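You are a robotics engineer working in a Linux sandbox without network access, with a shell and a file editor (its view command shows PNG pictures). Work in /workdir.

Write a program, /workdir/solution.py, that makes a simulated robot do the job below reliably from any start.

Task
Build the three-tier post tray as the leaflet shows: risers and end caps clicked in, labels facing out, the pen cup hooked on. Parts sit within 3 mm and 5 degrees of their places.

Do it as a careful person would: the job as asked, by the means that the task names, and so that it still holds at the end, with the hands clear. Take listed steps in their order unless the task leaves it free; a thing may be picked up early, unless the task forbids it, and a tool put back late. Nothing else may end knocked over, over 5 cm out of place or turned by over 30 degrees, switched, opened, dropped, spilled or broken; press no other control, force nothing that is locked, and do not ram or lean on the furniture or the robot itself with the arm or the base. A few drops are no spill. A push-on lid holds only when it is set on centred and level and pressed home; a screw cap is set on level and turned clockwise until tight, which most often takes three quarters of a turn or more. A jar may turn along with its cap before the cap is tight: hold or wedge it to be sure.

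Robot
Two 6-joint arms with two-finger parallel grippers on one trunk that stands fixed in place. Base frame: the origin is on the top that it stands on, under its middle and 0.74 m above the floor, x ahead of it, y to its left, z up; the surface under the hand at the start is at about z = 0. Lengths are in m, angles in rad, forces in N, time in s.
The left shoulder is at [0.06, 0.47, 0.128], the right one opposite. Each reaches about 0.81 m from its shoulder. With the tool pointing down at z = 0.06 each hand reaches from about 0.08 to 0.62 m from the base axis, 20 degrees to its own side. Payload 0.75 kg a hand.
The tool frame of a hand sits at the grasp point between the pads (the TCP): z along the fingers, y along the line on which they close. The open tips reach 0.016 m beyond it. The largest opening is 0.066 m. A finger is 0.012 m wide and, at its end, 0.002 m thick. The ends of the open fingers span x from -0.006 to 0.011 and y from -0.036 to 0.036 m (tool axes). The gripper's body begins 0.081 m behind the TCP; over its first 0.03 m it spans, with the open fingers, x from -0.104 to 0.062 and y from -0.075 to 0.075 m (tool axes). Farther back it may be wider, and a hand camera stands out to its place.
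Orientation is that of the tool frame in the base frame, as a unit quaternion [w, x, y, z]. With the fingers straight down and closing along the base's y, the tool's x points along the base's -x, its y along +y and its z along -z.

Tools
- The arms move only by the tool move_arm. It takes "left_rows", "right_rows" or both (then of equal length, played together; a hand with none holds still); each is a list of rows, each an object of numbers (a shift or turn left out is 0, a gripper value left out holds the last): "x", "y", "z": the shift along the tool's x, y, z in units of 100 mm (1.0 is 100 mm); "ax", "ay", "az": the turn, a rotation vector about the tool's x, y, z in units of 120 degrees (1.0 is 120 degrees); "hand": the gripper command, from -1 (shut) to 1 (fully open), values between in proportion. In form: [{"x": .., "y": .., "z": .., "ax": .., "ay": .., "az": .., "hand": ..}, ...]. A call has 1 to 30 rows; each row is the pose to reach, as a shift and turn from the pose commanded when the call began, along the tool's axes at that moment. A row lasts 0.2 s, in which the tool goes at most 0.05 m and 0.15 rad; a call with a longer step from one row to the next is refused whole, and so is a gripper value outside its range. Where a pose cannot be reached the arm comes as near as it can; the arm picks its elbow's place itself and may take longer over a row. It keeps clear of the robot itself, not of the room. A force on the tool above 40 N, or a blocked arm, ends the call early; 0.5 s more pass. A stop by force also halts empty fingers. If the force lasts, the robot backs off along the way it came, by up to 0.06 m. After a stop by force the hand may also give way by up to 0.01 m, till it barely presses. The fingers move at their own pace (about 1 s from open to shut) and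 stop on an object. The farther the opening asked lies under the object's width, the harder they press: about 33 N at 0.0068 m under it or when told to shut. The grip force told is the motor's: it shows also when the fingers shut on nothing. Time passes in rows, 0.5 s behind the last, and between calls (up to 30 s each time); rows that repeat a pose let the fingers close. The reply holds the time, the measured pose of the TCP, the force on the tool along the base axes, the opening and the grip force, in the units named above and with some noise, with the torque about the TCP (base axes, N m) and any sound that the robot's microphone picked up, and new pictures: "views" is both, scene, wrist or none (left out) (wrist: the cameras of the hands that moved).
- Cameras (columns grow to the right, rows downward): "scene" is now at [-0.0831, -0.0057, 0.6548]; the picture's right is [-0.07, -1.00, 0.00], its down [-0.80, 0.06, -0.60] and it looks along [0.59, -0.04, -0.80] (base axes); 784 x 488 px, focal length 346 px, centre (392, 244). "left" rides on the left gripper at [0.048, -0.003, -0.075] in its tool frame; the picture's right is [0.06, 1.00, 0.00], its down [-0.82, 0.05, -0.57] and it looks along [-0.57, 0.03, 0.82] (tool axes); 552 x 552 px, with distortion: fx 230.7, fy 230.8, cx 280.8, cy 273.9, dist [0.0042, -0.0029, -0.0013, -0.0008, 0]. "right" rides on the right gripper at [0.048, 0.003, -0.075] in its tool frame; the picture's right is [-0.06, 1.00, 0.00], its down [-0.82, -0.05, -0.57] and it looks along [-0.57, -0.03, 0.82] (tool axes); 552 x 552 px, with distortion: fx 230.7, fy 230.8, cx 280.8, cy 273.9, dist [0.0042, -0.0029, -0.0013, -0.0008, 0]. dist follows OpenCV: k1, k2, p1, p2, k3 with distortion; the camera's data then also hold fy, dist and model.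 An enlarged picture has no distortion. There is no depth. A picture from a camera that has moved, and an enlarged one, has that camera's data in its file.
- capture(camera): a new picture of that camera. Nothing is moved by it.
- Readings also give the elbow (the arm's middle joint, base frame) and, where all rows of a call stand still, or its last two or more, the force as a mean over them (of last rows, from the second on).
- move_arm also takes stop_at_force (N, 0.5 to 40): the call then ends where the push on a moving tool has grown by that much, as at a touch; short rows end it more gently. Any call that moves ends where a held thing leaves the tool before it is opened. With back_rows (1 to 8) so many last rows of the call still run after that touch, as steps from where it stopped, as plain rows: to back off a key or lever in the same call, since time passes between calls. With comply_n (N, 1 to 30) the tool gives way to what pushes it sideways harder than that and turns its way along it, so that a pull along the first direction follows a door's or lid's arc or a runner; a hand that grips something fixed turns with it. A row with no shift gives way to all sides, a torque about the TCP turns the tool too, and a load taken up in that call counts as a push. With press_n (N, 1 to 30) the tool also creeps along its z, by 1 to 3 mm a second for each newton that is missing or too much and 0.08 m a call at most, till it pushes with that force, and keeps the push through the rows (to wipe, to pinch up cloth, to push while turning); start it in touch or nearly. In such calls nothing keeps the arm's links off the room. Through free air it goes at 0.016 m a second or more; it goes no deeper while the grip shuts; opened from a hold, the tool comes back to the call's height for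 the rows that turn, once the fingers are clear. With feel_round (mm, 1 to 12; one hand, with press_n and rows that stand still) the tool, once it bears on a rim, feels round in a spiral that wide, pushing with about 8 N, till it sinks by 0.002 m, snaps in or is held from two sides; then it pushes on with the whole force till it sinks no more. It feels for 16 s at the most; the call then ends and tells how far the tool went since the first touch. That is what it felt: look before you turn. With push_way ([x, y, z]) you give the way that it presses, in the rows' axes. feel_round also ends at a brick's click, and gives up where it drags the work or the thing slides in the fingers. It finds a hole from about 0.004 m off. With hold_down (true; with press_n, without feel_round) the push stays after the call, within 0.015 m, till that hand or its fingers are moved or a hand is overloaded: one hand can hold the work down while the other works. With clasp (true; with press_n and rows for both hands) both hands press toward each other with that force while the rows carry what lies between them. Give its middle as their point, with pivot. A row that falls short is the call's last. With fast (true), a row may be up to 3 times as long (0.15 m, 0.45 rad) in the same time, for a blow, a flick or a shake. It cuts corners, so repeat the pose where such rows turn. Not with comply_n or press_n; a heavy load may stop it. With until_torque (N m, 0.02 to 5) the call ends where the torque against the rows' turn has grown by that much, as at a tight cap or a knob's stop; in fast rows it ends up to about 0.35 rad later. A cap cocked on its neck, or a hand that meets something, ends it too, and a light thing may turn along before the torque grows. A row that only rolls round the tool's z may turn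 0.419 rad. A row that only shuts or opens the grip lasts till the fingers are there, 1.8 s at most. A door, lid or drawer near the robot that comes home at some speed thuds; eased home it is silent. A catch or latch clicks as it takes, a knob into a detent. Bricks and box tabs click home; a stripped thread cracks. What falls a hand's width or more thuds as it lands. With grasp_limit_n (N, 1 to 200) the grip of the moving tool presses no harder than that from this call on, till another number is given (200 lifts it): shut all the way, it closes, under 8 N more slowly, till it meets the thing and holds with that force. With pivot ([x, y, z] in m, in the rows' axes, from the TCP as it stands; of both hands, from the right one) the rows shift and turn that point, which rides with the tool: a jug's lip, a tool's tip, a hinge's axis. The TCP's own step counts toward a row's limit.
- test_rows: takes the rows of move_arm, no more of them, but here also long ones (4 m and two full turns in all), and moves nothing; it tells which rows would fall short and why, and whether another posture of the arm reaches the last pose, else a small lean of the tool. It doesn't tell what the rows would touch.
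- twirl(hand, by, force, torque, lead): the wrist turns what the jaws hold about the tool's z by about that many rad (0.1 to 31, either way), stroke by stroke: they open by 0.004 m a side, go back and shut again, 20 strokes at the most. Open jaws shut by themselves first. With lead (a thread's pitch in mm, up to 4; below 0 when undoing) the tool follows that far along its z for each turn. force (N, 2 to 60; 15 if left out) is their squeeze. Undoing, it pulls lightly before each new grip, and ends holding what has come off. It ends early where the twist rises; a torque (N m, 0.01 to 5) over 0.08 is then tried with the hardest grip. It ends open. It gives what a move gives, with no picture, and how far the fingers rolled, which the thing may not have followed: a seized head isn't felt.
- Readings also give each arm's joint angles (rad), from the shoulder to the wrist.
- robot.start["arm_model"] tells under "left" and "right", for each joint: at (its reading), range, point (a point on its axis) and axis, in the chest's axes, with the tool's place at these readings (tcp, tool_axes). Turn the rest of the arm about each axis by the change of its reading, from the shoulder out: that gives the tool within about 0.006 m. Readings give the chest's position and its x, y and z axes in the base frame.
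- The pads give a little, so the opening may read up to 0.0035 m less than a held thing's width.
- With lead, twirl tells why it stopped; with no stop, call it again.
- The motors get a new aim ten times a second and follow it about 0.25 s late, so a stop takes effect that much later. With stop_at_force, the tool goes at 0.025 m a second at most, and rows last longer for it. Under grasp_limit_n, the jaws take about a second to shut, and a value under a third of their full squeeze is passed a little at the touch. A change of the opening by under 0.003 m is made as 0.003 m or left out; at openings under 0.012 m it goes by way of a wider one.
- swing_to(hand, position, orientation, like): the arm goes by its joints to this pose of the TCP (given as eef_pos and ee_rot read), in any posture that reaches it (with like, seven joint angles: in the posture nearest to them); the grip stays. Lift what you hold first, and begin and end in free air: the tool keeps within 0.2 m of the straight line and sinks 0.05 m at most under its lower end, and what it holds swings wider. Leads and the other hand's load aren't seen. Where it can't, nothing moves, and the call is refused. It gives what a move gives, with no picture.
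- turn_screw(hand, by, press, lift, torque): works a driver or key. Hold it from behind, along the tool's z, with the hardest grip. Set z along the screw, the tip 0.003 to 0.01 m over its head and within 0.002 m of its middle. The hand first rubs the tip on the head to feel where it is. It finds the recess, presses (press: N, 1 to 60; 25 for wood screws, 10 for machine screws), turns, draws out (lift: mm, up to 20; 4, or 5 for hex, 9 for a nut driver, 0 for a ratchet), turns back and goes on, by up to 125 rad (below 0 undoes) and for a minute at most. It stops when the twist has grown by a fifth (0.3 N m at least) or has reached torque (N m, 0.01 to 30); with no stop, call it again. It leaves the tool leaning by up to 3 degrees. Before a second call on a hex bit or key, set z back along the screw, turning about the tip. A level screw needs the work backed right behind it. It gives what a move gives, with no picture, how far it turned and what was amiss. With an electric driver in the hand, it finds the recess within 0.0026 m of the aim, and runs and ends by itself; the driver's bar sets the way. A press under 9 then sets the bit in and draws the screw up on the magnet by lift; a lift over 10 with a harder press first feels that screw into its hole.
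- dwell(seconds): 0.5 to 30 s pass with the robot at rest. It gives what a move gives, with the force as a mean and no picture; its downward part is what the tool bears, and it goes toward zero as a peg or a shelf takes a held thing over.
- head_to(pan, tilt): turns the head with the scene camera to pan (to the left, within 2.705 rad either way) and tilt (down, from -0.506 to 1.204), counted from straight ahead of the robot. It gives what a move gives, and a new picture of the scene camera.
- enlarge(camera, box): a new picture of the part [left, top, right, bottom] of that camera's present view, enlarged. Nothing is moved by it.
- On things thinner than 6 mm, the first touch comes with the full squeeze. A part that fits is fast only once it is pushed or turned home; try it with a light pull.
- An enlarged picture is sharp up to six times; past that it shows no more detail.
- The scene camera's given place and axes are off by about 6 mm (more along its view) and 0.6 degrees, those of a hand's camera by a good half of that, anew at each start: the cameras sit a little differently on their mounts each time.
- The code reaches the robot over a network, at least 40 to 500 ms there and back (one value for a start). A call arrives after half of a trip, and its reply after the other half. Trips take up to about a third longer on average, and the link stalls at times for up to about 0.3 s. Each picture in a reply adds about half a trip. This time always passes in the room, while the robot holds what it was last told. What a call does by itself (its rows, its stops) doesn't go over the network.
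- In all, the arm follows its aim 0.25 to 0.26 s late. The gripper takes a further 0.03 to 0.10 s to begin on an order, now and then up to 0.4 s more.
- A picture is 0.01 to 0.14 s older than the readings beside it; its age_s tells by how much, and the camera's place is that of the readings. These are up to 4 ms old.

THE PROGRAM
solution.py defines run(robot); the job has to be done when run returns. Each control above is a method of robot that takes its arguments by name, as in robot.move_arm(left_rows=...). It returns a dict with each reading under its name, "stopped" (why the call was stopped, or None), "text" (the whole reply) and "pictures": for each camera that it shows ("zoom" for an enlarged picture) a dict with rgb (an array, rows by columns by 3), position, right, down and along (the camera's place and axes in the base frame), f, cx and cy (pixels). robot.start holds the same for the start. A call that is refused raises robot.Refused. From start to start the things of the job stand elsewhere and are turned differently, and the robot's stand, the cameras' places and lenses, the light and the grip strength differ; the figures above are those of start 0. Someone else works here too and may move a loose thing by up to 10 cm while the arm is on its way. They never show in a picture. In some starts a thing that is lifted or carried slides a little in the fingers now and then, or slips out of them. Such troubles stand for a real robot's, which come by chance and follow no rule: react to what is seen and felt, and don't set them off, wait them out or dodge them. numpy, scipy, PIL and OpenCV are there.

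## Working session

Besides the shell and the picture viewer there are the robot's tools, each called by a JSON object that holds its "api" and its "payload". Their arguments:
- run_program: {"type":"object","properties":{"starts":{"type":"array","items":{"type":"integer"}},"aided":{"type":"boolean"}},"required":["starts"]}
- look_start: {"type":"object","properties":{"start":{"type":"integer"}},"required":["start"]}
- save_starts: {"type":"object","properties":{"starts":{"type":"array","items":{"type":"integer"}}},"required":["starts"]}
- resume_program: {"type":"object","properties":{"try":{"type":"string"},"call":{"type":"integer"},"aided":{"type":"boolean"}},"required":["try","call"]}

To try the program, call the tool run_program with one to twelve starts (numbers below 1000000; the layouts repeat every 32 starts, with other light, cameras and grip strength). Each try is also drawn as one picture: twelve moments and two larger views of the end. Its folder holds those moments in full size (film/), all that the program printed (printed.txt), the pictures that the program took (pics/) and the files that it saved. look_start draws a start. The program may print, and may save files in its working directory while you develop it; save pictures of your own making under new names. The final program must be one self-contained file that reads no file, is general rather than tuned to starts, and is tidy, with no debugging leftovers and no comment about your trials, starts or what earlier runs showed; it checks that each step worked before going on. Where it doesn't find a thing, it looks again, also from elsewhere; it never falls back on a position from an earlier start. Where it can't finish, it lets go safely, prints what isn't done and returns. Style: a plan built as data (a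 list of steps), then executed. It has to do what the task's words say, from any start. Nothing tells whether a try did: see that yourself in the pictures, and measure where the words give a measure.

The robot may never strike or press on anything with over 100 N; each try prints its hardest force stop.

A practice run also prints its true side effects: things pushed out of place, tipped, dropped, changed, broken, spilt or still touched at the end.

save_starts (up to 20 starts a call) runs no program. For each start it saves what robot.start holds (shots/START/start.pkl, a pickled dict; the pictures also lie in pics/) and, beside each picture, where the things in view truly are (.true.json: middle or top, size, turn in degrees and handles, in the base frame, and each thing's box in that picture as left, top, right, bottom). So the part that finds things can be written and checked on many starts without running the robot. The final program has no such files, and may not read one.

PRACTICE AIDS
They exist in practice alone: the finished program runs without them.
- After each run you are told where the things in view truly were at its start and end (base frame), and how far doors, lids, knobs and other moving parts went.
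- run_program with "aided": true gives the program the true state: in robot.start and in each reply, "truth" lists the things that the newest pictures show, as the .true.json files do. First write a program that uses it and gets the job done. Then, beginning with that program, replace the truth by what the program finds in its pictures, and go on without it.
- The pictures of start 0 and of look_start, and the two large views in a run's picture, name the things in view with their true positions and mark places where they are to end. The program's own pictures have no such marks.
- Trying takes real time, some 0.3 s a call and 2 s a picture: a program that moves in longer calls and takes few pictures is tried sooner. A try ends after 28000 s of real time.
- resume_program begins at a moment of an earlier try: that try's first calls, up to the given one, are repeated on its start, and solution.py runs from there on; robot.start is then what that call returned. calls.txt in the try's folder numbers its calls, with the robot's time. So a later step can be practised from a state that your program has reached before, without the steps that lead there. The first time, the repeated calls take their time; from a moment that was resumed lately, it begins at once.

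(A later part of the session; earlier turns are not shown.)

```bash
cd /workdir && ls && cat build.sh && wc -l src/*.py dev/*.py && cat src/a_geom.py src/b_shapes.py
```

```text
build.sh
dev
pics
runs
shots
solution.py
src
start0
#!/bin/bash
# usage: build.sh [dev files...]
cd /workdir; cat src/[a-z]_*.py "$@" > solution.py; python3 -c "import ast;ast.parse(open('solution.py').read())"
   104 src/a_geom.py
   139 src/b_shapes.py
   303 src/c_vision.py
   114 src/d_parts.py
   302 src/e_arm.py
   145 src/f_cell.py
    86 src/g_grasp.py
   161 src/h_skills.py
    66 dev/base0.py
    68 dev/devtools.py
    36 dev/fake.py
    41 dev/fing.py
    34 dev/fr.py
    33 dev/fr2.py
    27 dev/jt.py
    27 dev/k1.py
    30 dev/lib.py
    13 dev/mont.py
    87 dev/p1_geom.py
   126 dev/p2_shapes.py
   258 dev/p4_vision.py
    67 dev/parts_cal.py
    17 dev/site_study.py
    12 dev/sv.py
    28 dev/t1.py
    12 dev/t2.py
    39 dev/t3.py
    53 dev/t4.py
    18 dev/t5.py
    30 dev/t6.py
    67 dev/t7.py
     8 dev/t8.py
    25 dev/t9.py
    71 dev/x1.py
    65 dev/x2.py
    54 dev/x3.py
    34 dev/x4.py
    22 dev/x5.py
    20 dev/x6.py
  2842 total
import math
from dataclasses import dataclass

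import cv2
import numpy as np
from scipy import ndimage
from scipy.linalg import block_diag
from scipy.optimize import least_squares
from scipy.spatial.transform import Rotation

MM = 0.001
DEG = math.pi / 180
UP = np.array([0.0, 0.0, 1.0])


# ---------------------------------------------------------------- poses

def rot(vector):
    return cv2.Rodrigues(np.asarray(vector, float))[0]


def rotvec(matrix):
    return Rotation.from_matrix(matrix[:3, :3]).as_rotvec()


def pose(turn=None, origin=(0, 0, 0)):
    result = np.eye(4)
    if turn is not None:
        result[:3, :3] = turn
    result[:3, 3] = origin
    return result


def shift(x=0.0, y=0.0, z=0.0):
    return pose(None, (x, y, z))


def spin(axis, angle):
    result = np.eye(4)
    a, b = (axis + 1) % 3, (axis + 2) % 3
    result[a, a] = result[b, b] = math.cos(angle)
    result[b, a] = math.sin(angle)
    result[a, b] = -result[b, a]
    return result


def rx(angle):
    return spin(0, angle)


def ry(angle):
    return spin(1, angle)


def rz(angle):
    return spin(2, angle)


def place(x=0.0, y=0.0, z=0.0, turn=0.0):
    """A level pose from mm and degrees."""
    return shift(x * MM, y * MM, z * MM) @ rz(turn * DEG)


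def inv(frame):
    back = frame[:3, :3].T
    return pose(back, -back @ frame[:3, 3])


def apply(frame, points):
    return np.asarray(points, float) @ frame[:3, :3].T + frame[:3, 3]


def twist(frame):
    return np.concatenate([frame[:3, 3], rotvec(frame)])


def untwist(vector):
    return pose(rot(vector[3:]), vector[:3])


def heading(frame):
    return math.atan2(frame[1, 0], frame[0, 0])


def lean(frame):
    return math.acos(np.clip(frame[2, 2], -1, 1))


def wrap(angle):
    return (angle + math.pi) % (2 * math.pi) - math.pi


def norm(vector):
    return float(np.linalg.norm(vector))


def unit(vector):
    return np.asarray(vector, float) / max(norm(vector), 1e-12)


def blend(first, second, part):
    turn = rotvec(first[:3, :3].T @ second[:3, :3])
    return pose(first[:3, :3] @ rot(turn * part), first[:3, 3] + (second[:3, 3] - first[:3, 3]) * part)


# ---------------------------------------------------------------- shapes

TABLE_RGB = (190, 190, 180)
BLACK, BLUE, ORANGE = (62, 62, 60), (45, 85, 140), (180, 85, 20)
WOOD, STEEL, GREY, WHITE = (160, 120, 70), (140, 135, 120), (100, 102, 98), (200, 200, 190)
HOLE, SOOT = (12, 12, 12), (40, 40, 38)
LABEL_RGB = {"green": (40, 110, 45), "yellow": (190, 150, 30), "red": (165, 45, 40)}


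def lattice(low, high, gap):
    steps = [np.linspace(a, b, math.ceil((b - a) / gap) + 1) for a, b in zip(low, high)]
    return np.stack(np.meshgrid(*steps), -1).reshape(-1, len(steps))


class Shape:
    """Boxes and upright cones in a part's own frame, given in mm, with their edges."""

    def __init__(self):
        self.boxes, self.cones = [], []

    def box(self, x, y, z, rgb, side=0.6, trim=0.0):
        """side: brightness of upright faces; trim: how far the upright corners are rounded."""
        self.boxes.append((*np.sort([x, y, z]).ravel() * MM, *rgb, side, trim * MM))
        return self

    def cone(self, x, y, z, radii, rgb, side=0.6):
        self.cones.append((*np.array([x, y, *z, *radii]) * MM, *rgb, side))
        return self

    def done(self):
        boxes = np.array(self.boxes, float).reshape(-1, 11)
        self.cones = np.array(self.cones, float).reshape(-1, 10)
        self.low, self.high = boxes[:, 0:6:2], boxes[:, 1:6:2]
        self.rgb = np.vstack([boxes[:, 6:9], self.cones[:, 6:9]])
        self.side = np.concatenate([boxes[:, 9], self.cones[:, 9]])
        lines = []
        for index, (low, high) in enumerate(zip(self.low, self.high)):
            trim = boxes[index, 10]
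            for axis in range(2 if trim else 3):
                others = [k for k in range(3) if k != axis]
                for a in (low[others[0]], high[others[0]]):
                    for b in (low[others[1]], high[others[1]]):
                        ends = np.array([low + trim, high - trim])
                        ends[:, others] = a, b
                        lines.append((*ends.ravel(), index))
        self.lines = np.array(lines).reshape(-1, 7)
        reach = np.maximum(self.cones[:, 4], self.cones[:, 5])[:, None]
        self.solid_low = np.vstack([self.low, np.hstack([self.cones[:, :2] - reach, self.cones[:, 2:3]])])
        self.solid_high = np.vstack([self.high, np.hstack([self.cones[:, :2] + reach, self.cones[:, 3:4]])])
        self.least, self.most = self.solid_low.min(0), self.solid_high.max(0)
        self.corners = np.array([[x, y, z] for x in (self.least[0], self.most[0])
                                 for y in (self.least[1], self.most[1]) for z in (self.least[2], self.most[2])])
        self.middle = (self.least + self.most) / 2
        dots = np.vstack([lattice(low, high, 0.012) for low, high in zip(self.solid_low, self.solid_high)])
        self.dots = dots[np.unique(np.rint(dots / 0.008), axis=0, return_index=True)[1]]
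        return self

    def distance(self, points):
        """From each point to the nearest solid; below zero inside it."""
        out = np.maximum(self.solid_low - points[:, None], points[:, None] - self.solid_high)
        return (np.linalg.norm(np.maximum(out, 0), axis=2) + np.minimum(out.max(2), 0)).min(1)

    def edges(self, eye, gap):
        """Points, tangents and solid numbers on all edges and outlines as seen from eye, gap (rad) apart."""
        lines = [self.lines]
        points, tangents, owners = [], [], []
        for k, (x, y, z0, z1, r0, r1) in enumerate(self.cones[:, :6]):
            index = len(self.low) + k
            away = math.hypot(eye[0] - x, eye[1] - y)
            ratio = (r0 + (r1 - r0) * (eye[2] - z0) / (z1 - z0)) / max(away, 1e-6)
            if abs(ratio) < 1 and z1 - z0 > MM:
                for sign in (-1, 1):
                    angle = math.atan2(eye[1] - y, eye[0] - x) + sign * math.acos(ratio)
                    c, s = math.cos(angle), math.sin(angle)
                    lines.append([[x + r0 * c, y + r0 * s, z0, x + r1 * c, y + r1 * s, z1, index]])
            for z, radius in ((z0, r0), (z1, r1))[int(z1 - z0 < 0.2 * MM):]:
                count = int(np.clip(2 * math.pi * radius / (gap * math.hypot(away, eye[2] - z)), 6, 90))
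                angle = np.arange(count) * 2 * math.pi / count
                c, s = np.cos(angle), np.sin(angle)
                points.append(np.stack([x + radius * c, y + radius * s, z + 0 * c], 1))
                tangents.append(np.stack([-s, c, 0 * c], 1))
                owners.append(np.full(count, index))
        lines = np.vstack(lines)
        if len(lines):
            first, second = lines[:, :3] - eye, lines[:, 3:6] - eye
            near, far = np.linalg.norm(first, axis=1), np.linalg.norm(second, axis=1)
            span = np.arccos(np.clip((first * second).sum(1) / (near * far), -1, 1))
            counts = np.minimum(span / gap + 0.5, 150).astype(int)
            which = np.repeat(np.arange(len(lines)), counts)
            part = (np.arange(len(which)) - np.repeat(np.cumsum(counts) - counts, counts) + 0.5) / counts[which]
            part = part * near[which] / (part * near[which] + (1 - part) * far[which])
            run = (second - first)[which]
            points.append(lines[which, :3] + part[:, None] * run)
            tangents.append(run / np.linalg.norm(run, axis=1)[:, None])
            owners.append(lines[which, 6].astype(int))
        return np.vstack(points), np.vstack(tangents), np.concatenate(owners)

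    def cast(self, eye, rays):
        """Depth, solid number and surface normal of the first hit of each ray."""
        rays = np.where(np.abs(rays) < 1e-9, 1e-9, rays)
        count = len(rays)
        rows = np.arange(count)
        depth, owner, normal = np.full(count, np.inf), np.zeros(count, int), np.zeros((count, 3))
        if len(self.low):
            a, b = (self.low - eye) / rays[:, None], (self.high - eye) / rays[:, None]
            enter, leave = np.minimum(a, b), np.maximum(a, b)
            hit = np.maximum(np.maximum(enter[..., 0], enter[..., 1]), enter[..., 2])
            out = np.minimum(np.minimum(leave[..., 0], leave[..., 1]), leave[..., 2])
            hit[(hit > out) | (hit < 0)] = np.inf
            owner = hit.argmin(1)
            depth = hit[rows, owner]
            axis = enter[rows, owner].argmax(1)
            normal[rows, axis] = -np.sign(rays[rows, axis])
        if len(self.cones):
            x, y, z0, z1, r0, r1 = self.cones[:, :6].T
            dx, dy, dz = rays.T[:, :, None]
            ox, oy, slope = eye[0] - x, eye[1] - y, (r1 - r0) / (z1 - z0)
            radius = r0 + slope * (eye[2] - z0)
            a = dx * dx + dy * dy - (slope * dz) ** 2 + 1e-15
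            b = ox * dx + oy * dy - radius * slope * dz
            root = b * b - a * (ox * ox + oy * oy - radius * radius)
            wall = (-b - np.sqrt(np.maximum(root, 0))) / a
            height = eye[2] + wall * dz
            wall[(root < 0) | (height < z0) | (height > z1) | (wall < 0)] = np.inf
            lid = (np.where(dz < 0, z1, z0) - eye[2]) / dz
            lid[((ox + lid * dx) ** 2 + (oy + lid * dy) ** 2 > np.where(dz < 0, r1, r0) ** 2) | (lid < 0)] = np.inf
            best = np.minimum(wall, lid).argmin(1)
            wall, lid = wall[rows, best], lid[rows, best]
            at = np.nonzero(np.minimum(wall, lid) < depth)[0]
            best, flat = best[at], (lid < wall)[at]
            depth[at], owner[at] = np.minimum(wall, lid)[at], len(self.low) + best
            outward = eye[:2] + depth[at, None] * rays[at, :2] - self.cones[best, :2]
            outward /= np.linalg.norm(outward, axis=1)[:, None] + 1e-12
            faces = np.column_stack([outward, -slope[best]]) / np.hypot(1, slope[best])[:, None]
            faces[flat] = -np.sign(rays[at[flat], 2:]) * UP
            normal[at] = faces
        return depth, owner, normal
```

```bash
cd /workdir && cat src/c_vision.py
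```

```text
# ---------------------------------------------------------------- fitting shapes to pictures

class Frame:
    """A pose that rides on a parent frame (None: the table). With a shape, it is a thing that shows."""

    def __init__(self, name, local, parent=None, shape=None, shiny=False):
        self.name, self.local, self.parent, self.shape, self.shiny = name, local, parent, shape, shiny

    @property
    def world(self):
        return self.local if self.parent is None else self.parent.world @ self.local

    def put(self, world, parent=None):
        self.parent = parent
        self.local = world if parent is None else inv(parent.world) @ world

    def rides(self, other):
        return self is other or (self.parent is not None and self.parent.rides(other))


class View:
    """An undistorted picture, the frame of its camera, and the pixels that the robot itself covers."""

    def __init__(self, picture, camera):
        self.camera, self.rgb = camera, np.ascontiguousarray(picture["rgb"])
        self.f = float(picture["f"])
        self.centre = np.array([picture["cx"] - 0.5, picture["cy"] - 0.5])
        self.size = np.array(self.rgb.shape[1::-1])
        if picture.get("dist") is not None:
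            lens = np.array([[self.f, 0, self.centre[0]], [0, picture["fy"], self.centre[1]], [0, 0, 1]])
            plain = np.array([[self.f, 0, self.centre[0]], [0, self.f, self.centre[1]], [0, 0, 1]])
            maps = cv2.initUndistortRectifyMap(lens, np.array(picture["dist"], float), None, plain,
                                               tuple(self.size), cv2.CV_32FC1)
            self.rgb = cv2.remap(self.rgb, *maps, cv2.INTER_CUBIC, borderMode=cv2.BORDER_REPLICATE)
        self.covered = np.zeros(self.rgb.shape[:2], np.uint8)
        self.blurred = {}

    def tones(self, blur):
        if blur not in self.blurred:
            self.blurred[blur] = cv2.GaussianBlur(self.rgb.astype(np.float32), (0, 0), blur)
        return self.blurred[blur]

    def pixels(self, points):
        local = apply(inv(self.camera.world), points)
        depth = local[..., 2:]
        return local[..., :2] / np.maximum(depth, 1e-4) * self.f + self.centre, depth[..., 0]

    def rays(self, pixels):
        flat = (np.asarray(pixels, float) - self.centre) / self.f
        return np.concatenate([flat, np.ones_like(flat[..., :1])], -1) @ self.camera.world[:3, :3].T

    def on_level(self, pixels, height):
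        eye, rays = self.camera.world[:3, 3], self.rays(pixels)
        return eye + rays * ((height - eye[2]) / rays[..., 2:])

    def clear(self, pixels, margin=2):
        inside = ((pixels >= margin) & (pixels < self.size - 1 - margin)).all(-1)
        whole = np.clip(np.rint(pixels), 0, self.size - 1).astype(int)
        return inside & (self.covered[whole[..., 1], whole[..., 0]] == 0)

    def sample(self, image, pixels):
        pixels = np.asarray(pixels, np.float32)
        grid = pixels.reshape(len(pixels), -1, 2)
        values = cv2.remap(image, grid[..., 0], grid[..., 1], cv2.INTER_LINEAR, borderMode=cv2.BORDER_REPLICATE)
        return values.reshape(pixels.shape[:-1] + image.shape[2:])

    def bounds(self, thing):
        pixels, depth = self.pixels(apply(thing.world, thing.shape.corners))
        if depth.max() < 0.01:
            return np.full(2, -2.0), np.full(2, -1.0)
        if depth.min() < 0.01:
            return np.zeros(2), self.size * 1.0
        return pixels.min(0), pixels.max(0)

    def shows(self, thing):
        low, high = self.bounds(thing)
        return bool((high > 0).all() and (low < self.size).all())

    def render(self, things, pixels):
        """Thing number (-1: none), solid number, depth and expected colour at these pixels."""
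        eye, rays = self.camera.world[:3, 3], self.rays(pixels)
        count = len(pixels)
        which, solid, depth = np.full(count, -1), np.zeros(count, int), np.full(count, np.inf)
        colour = np.tile(np.array(TABLE_RGB, float), (count, 1))
        for number, thing in enumerate(things):
            low, high = self.bounds(thing)
            at = np.nonzero(((pixels >= low) & (pixels <= high)).all(1))[0]
            if len(at):
                world = thing.world
                hit, owner, normal = thing.shape.cast(apply(inv(world), eye), rays[at] @ world[:3, :3])
                nearer = hit < depth[at]
                at, owner = at[nearer], owner[nearer]
                which[at], solid[at], depth[at] = number, owner, hit[nearer]
                side = thing.shape.side[owner]
                light = side + (1 - side) * np.clip(normal[nearer] @ world[2, :3], -0.3, 1)
                colour[at] = thing.shape.rgb[owner] * light[:, None]
        return which, solid, depth, colour


def tone(rgb):
    return np.sqrt(np.maximum(rgb, 0) + 8)


class Edges:
    """The edges that some things should show in a view, each with the colour steps found across it."""

    STEPS = 15

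    def __init__(self, view, things, wanted, scale):
        self.view, self.things, self.scale = view, [t for t in things if view.shows(t)], scale
        self.count = 0
        camera = view.camera.world
        eye = camera[:3, 3]
        found = []
        for number, thing in enumerate(self.things):
            if thing in wanted:
                world = thing.world
                points, tangents, solids = thing.shape.edges(apply(inv(world), eye), (3.5 + 1.2 * scale) / view.f)
                found.append((points, apply(world, points), tangents @ world[:3, :3].T, solids,
                              np.full(len(points), number)))
        if not found:
            return
        local, points, tangents, solids, owners = (np.concatenate(part) for part in zip(*found))
        pixels, depth = view.pixels(points)
        along = view.pixels(points + tangents * 1e-4)[0] - pixels
        along /= np.linalg.norm(along, axis=1)[:, None] + 1e-12
        across = along[:, ::-1] * (1, -1)
        probe = 0.2 + 0.7 * scale
        keep = np.nonzero((depth > 0.02) & view.clear(pixels + across * 2 * probe) &
                          view.clear(pixels - across * 2 * probe))[0]
        if not len(keep):
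            return
        offsets = np.array([-0.1, 0.1, -probe, probe])[:, None, None]
        which, solid, hit, colour = view.render(self.things, (pixels[keep] + offsets * across[keep]).reshape(-1, 2))
        which, solid, hit = which.reshape(4, -1), solid.reshape(4, -1), hit.reshape(4, -1)
        colour = tone(colour).reshape(4, -1, 3)
        step = colour[3] - colour[2]
        contrast = np.linalg.norm(step, axis=1)
        shiny = np.array([t.shiny for t in self.things] + [False])[which[2:]].any(0)
        mine = which == owners[keep]
        seen = (hit[:2] > depth[keep] * (1 - 2 / view.f) - 0.3 * MM).all(0)
        seen &= (mine[:2] & (solid[:2] == solids[keep])).any(0) & mine[2:].any(0)
        seen &= (((colour[1] - colour[0]) * step).sum(1) > 0.6 * contrast) & (contrast > 0.9)
        seen &= (mine[2:] | (hit[2:] > depth[keep] - 4 * MM)).all(0)
        keep = keep[seen]
        self.count = len(keep)
        if not self.count:
            return
        self.local, self.owners, self.solids = local[keep], owners[keep], solids[keep]
        self.pixels, self.across = pixels[keep], across[keep]
        self.outline = (which[0] != which[1])[seen]
        self.spots = np.arange(-self.STEPS, self.STEPS + 1) * scale * 0.4
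        image = view.tones(round(0.3 + 0.45 * scale, 2))
        strip = self.pixels[:, None] + self.spots[:, None] * self.across[:, None]
        values = sum(view.sample(image, strip + k * (1 + 0.4 * scale) * along[keep][:, None]) for k in (-1, 0, 1)) / 3
        middle = values[:, self.STEPS - 5:self.STEPS + 6].mean(1, keepdims=True)
        values = values ** 2 / (2 * middle.clip(1))
        slopes = np.zeros_like(values)
        slopes[:, 1:-1] = (values[:, 2:] - values[:, :-2]) / tone(middle)
        way = (step / (contrast[:, None] + 1e-9))[seen]
        ahead = np.einsum("nsc,nc->ns", slopes, way)
        whole = np.linalg.norm(slopes, axis=2)
        answer = np.where(shiny[seen, None], whole * 0.6, ahead * np.clip(ahead / (whole + 1e-9), 0, 1) ** 2)
        left, middle, right = answer[:, :-2], answer[:, 1:-1], answer[:, 2:]
        peak = (middle > left) & (middle >= right) & view.clear(strip[:, 1:-1], 0)
        peak[:, [0, -1]] = False
        expected = np.where(shiny, 2.0, contrast)[seen, None]
        self.strength = np.where(peak, np.clip((middle - 0.25) / (0.4 * expected), 0, 1), 0)
        self.places = self.spots[1:-1] + 0.2 * scale * (left - right) / np.minimum(left - 2 * middle + right, -1e-9) * peak
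        self.trust = np.clip(expected[:, 0] / 5, 0.25, 1) * np.where(self.outline, 1, 0.6)

    def points(self):
        worlds = np.array([t.world for t in self.things])[self.owners]
        return np.einsum("nij,nj->ni", worlds[:, :3, :3], self.local) + worlds[:, :3, 3]

    def match(self, spread):
        """How far each edge lies from the steps near it, and how well it is matched (0 to 1)."""
        points = self.points()
        pixels, depth = self.view.pixels(points)
        gaps = self.places - ((pixels - self.pixels) * self.across).sum(1)[:, None]
        weights = self.strength * np.exp(-0.5 * (gaps / spread) ** 2)
        total = weights.sum(1)
        return points, pixels, depth, (weights * gaps).sum(1) / (total + 1e-9), weights.max(1)

    def equations(self, spread):
        """For each thing, the normal equations of its small motion against the camera, in the table's axes."""
        points, pixels, depth, gap, quality = self.match(spread)
        slant = -((pixels - self.view.centre) * self.across).sum(1) / self.view.f
        push = np.column_stack([self.across, slant]) @ self.view.camera.world[:3, :3].T * (self.view.f / depth[:, None])
        rows = np.hstack([push, np.cross(points, push)])
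        weight = self.trust * quality / (quality + 0.15) * np.minimum(self.strength.max(1) * 2, 1) / self.scale ** 2
        for number in np.unique(self.owners):
            mine = self.owners == number
            weighted = rows[mine].T * weight[mine]
            matrix = weighted @ rows[mine]
            soften = np.linalg.inv(np.eye(6) + matrix * doubt(0.12, 0.12, 0, 0) ** 2)
            yield self.things[number], soften @ matrix, soften @ weighted @ gap[mine]

    def support(self, thing):
        """Weighted number of a thing's edge points that should show, and of those that do."""
        if not self.count or thing not in self.things:
            return 0.0, 0.0
        mine = self.owners == self.things.index(thing)
        quality = self.match(1.0 * self.scale)[4]
        return float(self.trust[mine].sum()), float((self.trust * quality)[mine].sum())


class World:
    """All frames, with the joint covariance of their small errors along and about their own axes."""

    def __init__(self):
        self.frames, self.spread, self.edges = [], np.zeros((0, 0)), []

    @property
    def things(self):
        return [frame for frame in self.frames if frame.shape]

    def add(self, frame, unsure, axes=None):
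        self.frames.append(frame)
        self.spread = np.pad(self.spread, (0, 6))
        self.loosen(frame, unsure, axes)
        return frame

    def slot(self, frame):
        first = 6 * self.frames.index(frame)
        return slice(first, first + 6)

    def loosen(self, frame, unsure, axes=None):
        """Adds doubt, given in the axes of a pose or else in those of the table."""
        turn = np.kron(np.eye(2), frame.world[:3, :3].T @ (np.eye(3) if axes is None else axes[:3, :3]))
        at = self.slot(frame)
        self.spread[at, at] += turn * unsure ** 2 @ turn.T

    def put(self, frame, where, parent, unsure, axes=None):
        frame.put(where, parent)
        self.spread[self.slot(frame)] = self.spread[:, self.slot(frame)] = 0
        self.loosen(frame, unsure, axes)

    def saved(self):
        return [(frame.local, frame.parent) for frame in self.frames], self.spread.copy()

    def restore(self, saved):
        for frame, state in zip(self.frames, saved[0]):
            frame.local, frame.parent = state
        self.spread = saved[1].copy()

    def lever(self, frame):
        """How the errors of all frames move this one."""
        rows = np.zeros((6, len(self.spread)))
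        while frame is not None:
            world, part = frame.world, rows[:, self.slot(frame)]
            part[:3, :3] = part[3:, 3:] = world[:3, :3]
            part[:3, 3:] = np.cross(world[:3, 3], world[:3, :3].T).T
            frame = frame.parent
        return rows

    def unsure(self, thing, other):
        """Largest standard deviation of a corner of the thing as seen from the other frame."""
        lever = self.lever(thing) - self.lever(other)
        spread = lever @ self.spread @ lever.T
        rows = np.array([np.hstack([np.eye(3), np.cross(corner, np.eye(3))])
                         for corner in apply(thing.world, thing.shape.corners)])
        return math.sqrt(max(np.einsum("kij,jl,kil->ki", rows, spread, rows).max(), 0))

    def fit(self, views, wanted, coarsest, scenery=None):
        """Moves the frames until the edges of the wanted things lie on the colour steps in the views."""
        starts, size = [frame.local for frame in self.frames], len(self.spread)
        drift, spread, scenery = np.zeros(size), self.spread, scenery or self.things
        for scale in np.geomspace(max(coarsest, 1), 1, 2 + round(math.log(max(coarsest, 1), 2))):
            self.edges = [edges for edges in (Edges(view, scenery, wanted, scale) for view in views) if edges.count]
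            if not self.edges:
                break
            levers = {frame: self.lever(frame) for frame in [*wanted, *(view.camera for view in views)]}
            for width in (2.5, 1.7, 1.2, 0.9, 0.8):
                parts = [(levers[thing] - levers[edges.view.camera], matrix, pull)
                         for edges in self.edges for thing, matrix, pull in edges.equations(width * scale)]
                lever = np.vstack([part[0] for part in parts])
                matrix, pull = block_diag(*(part[1] for part in parts)), np.concatenate([part[2] for part in parts])
                cross = self.spread @ lever.T
                gain = np.linalg.solve(np.eye(len(pull)) + lever @ cross @ matrix, cross.T).T
                drift = gain @ (pull + matrix @ (lever @ drift))
                for frame, start, part in zip(self.frames, starts, drift.reshape(-1, 6)):
                    frame.local = start @ untwist(part) if part.any() else start
            spread = self.spread - gain @ matrix @ cross.T
        self.spread = (spread + spread.T) / 2

    def support(self, *things):
        """After a fit: how many edge points of these things should show, and the share of them that does."""
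        due, met = np.sum([(0, 0)] + [edges.support(thing) for edges in self.edges for thing in things], axis=0)
        return float(due), float(met / max(due, 1e-9))


def doubt(level, height, tilt, turn):
    """Standard deviations in mm and degrees as a six-vector."""
    return np.array([level * MM, level * MM, height * MM, tilt * DEG, tilt * DEG, turn * DEG])


def camera_pose(picture):
    axes = np.column_stack([picture["right"], picture["down"], picture["along"]])
    u, _, v = np.linalg.svd(axes)
    return pose(u @ v, picture["position"])
```

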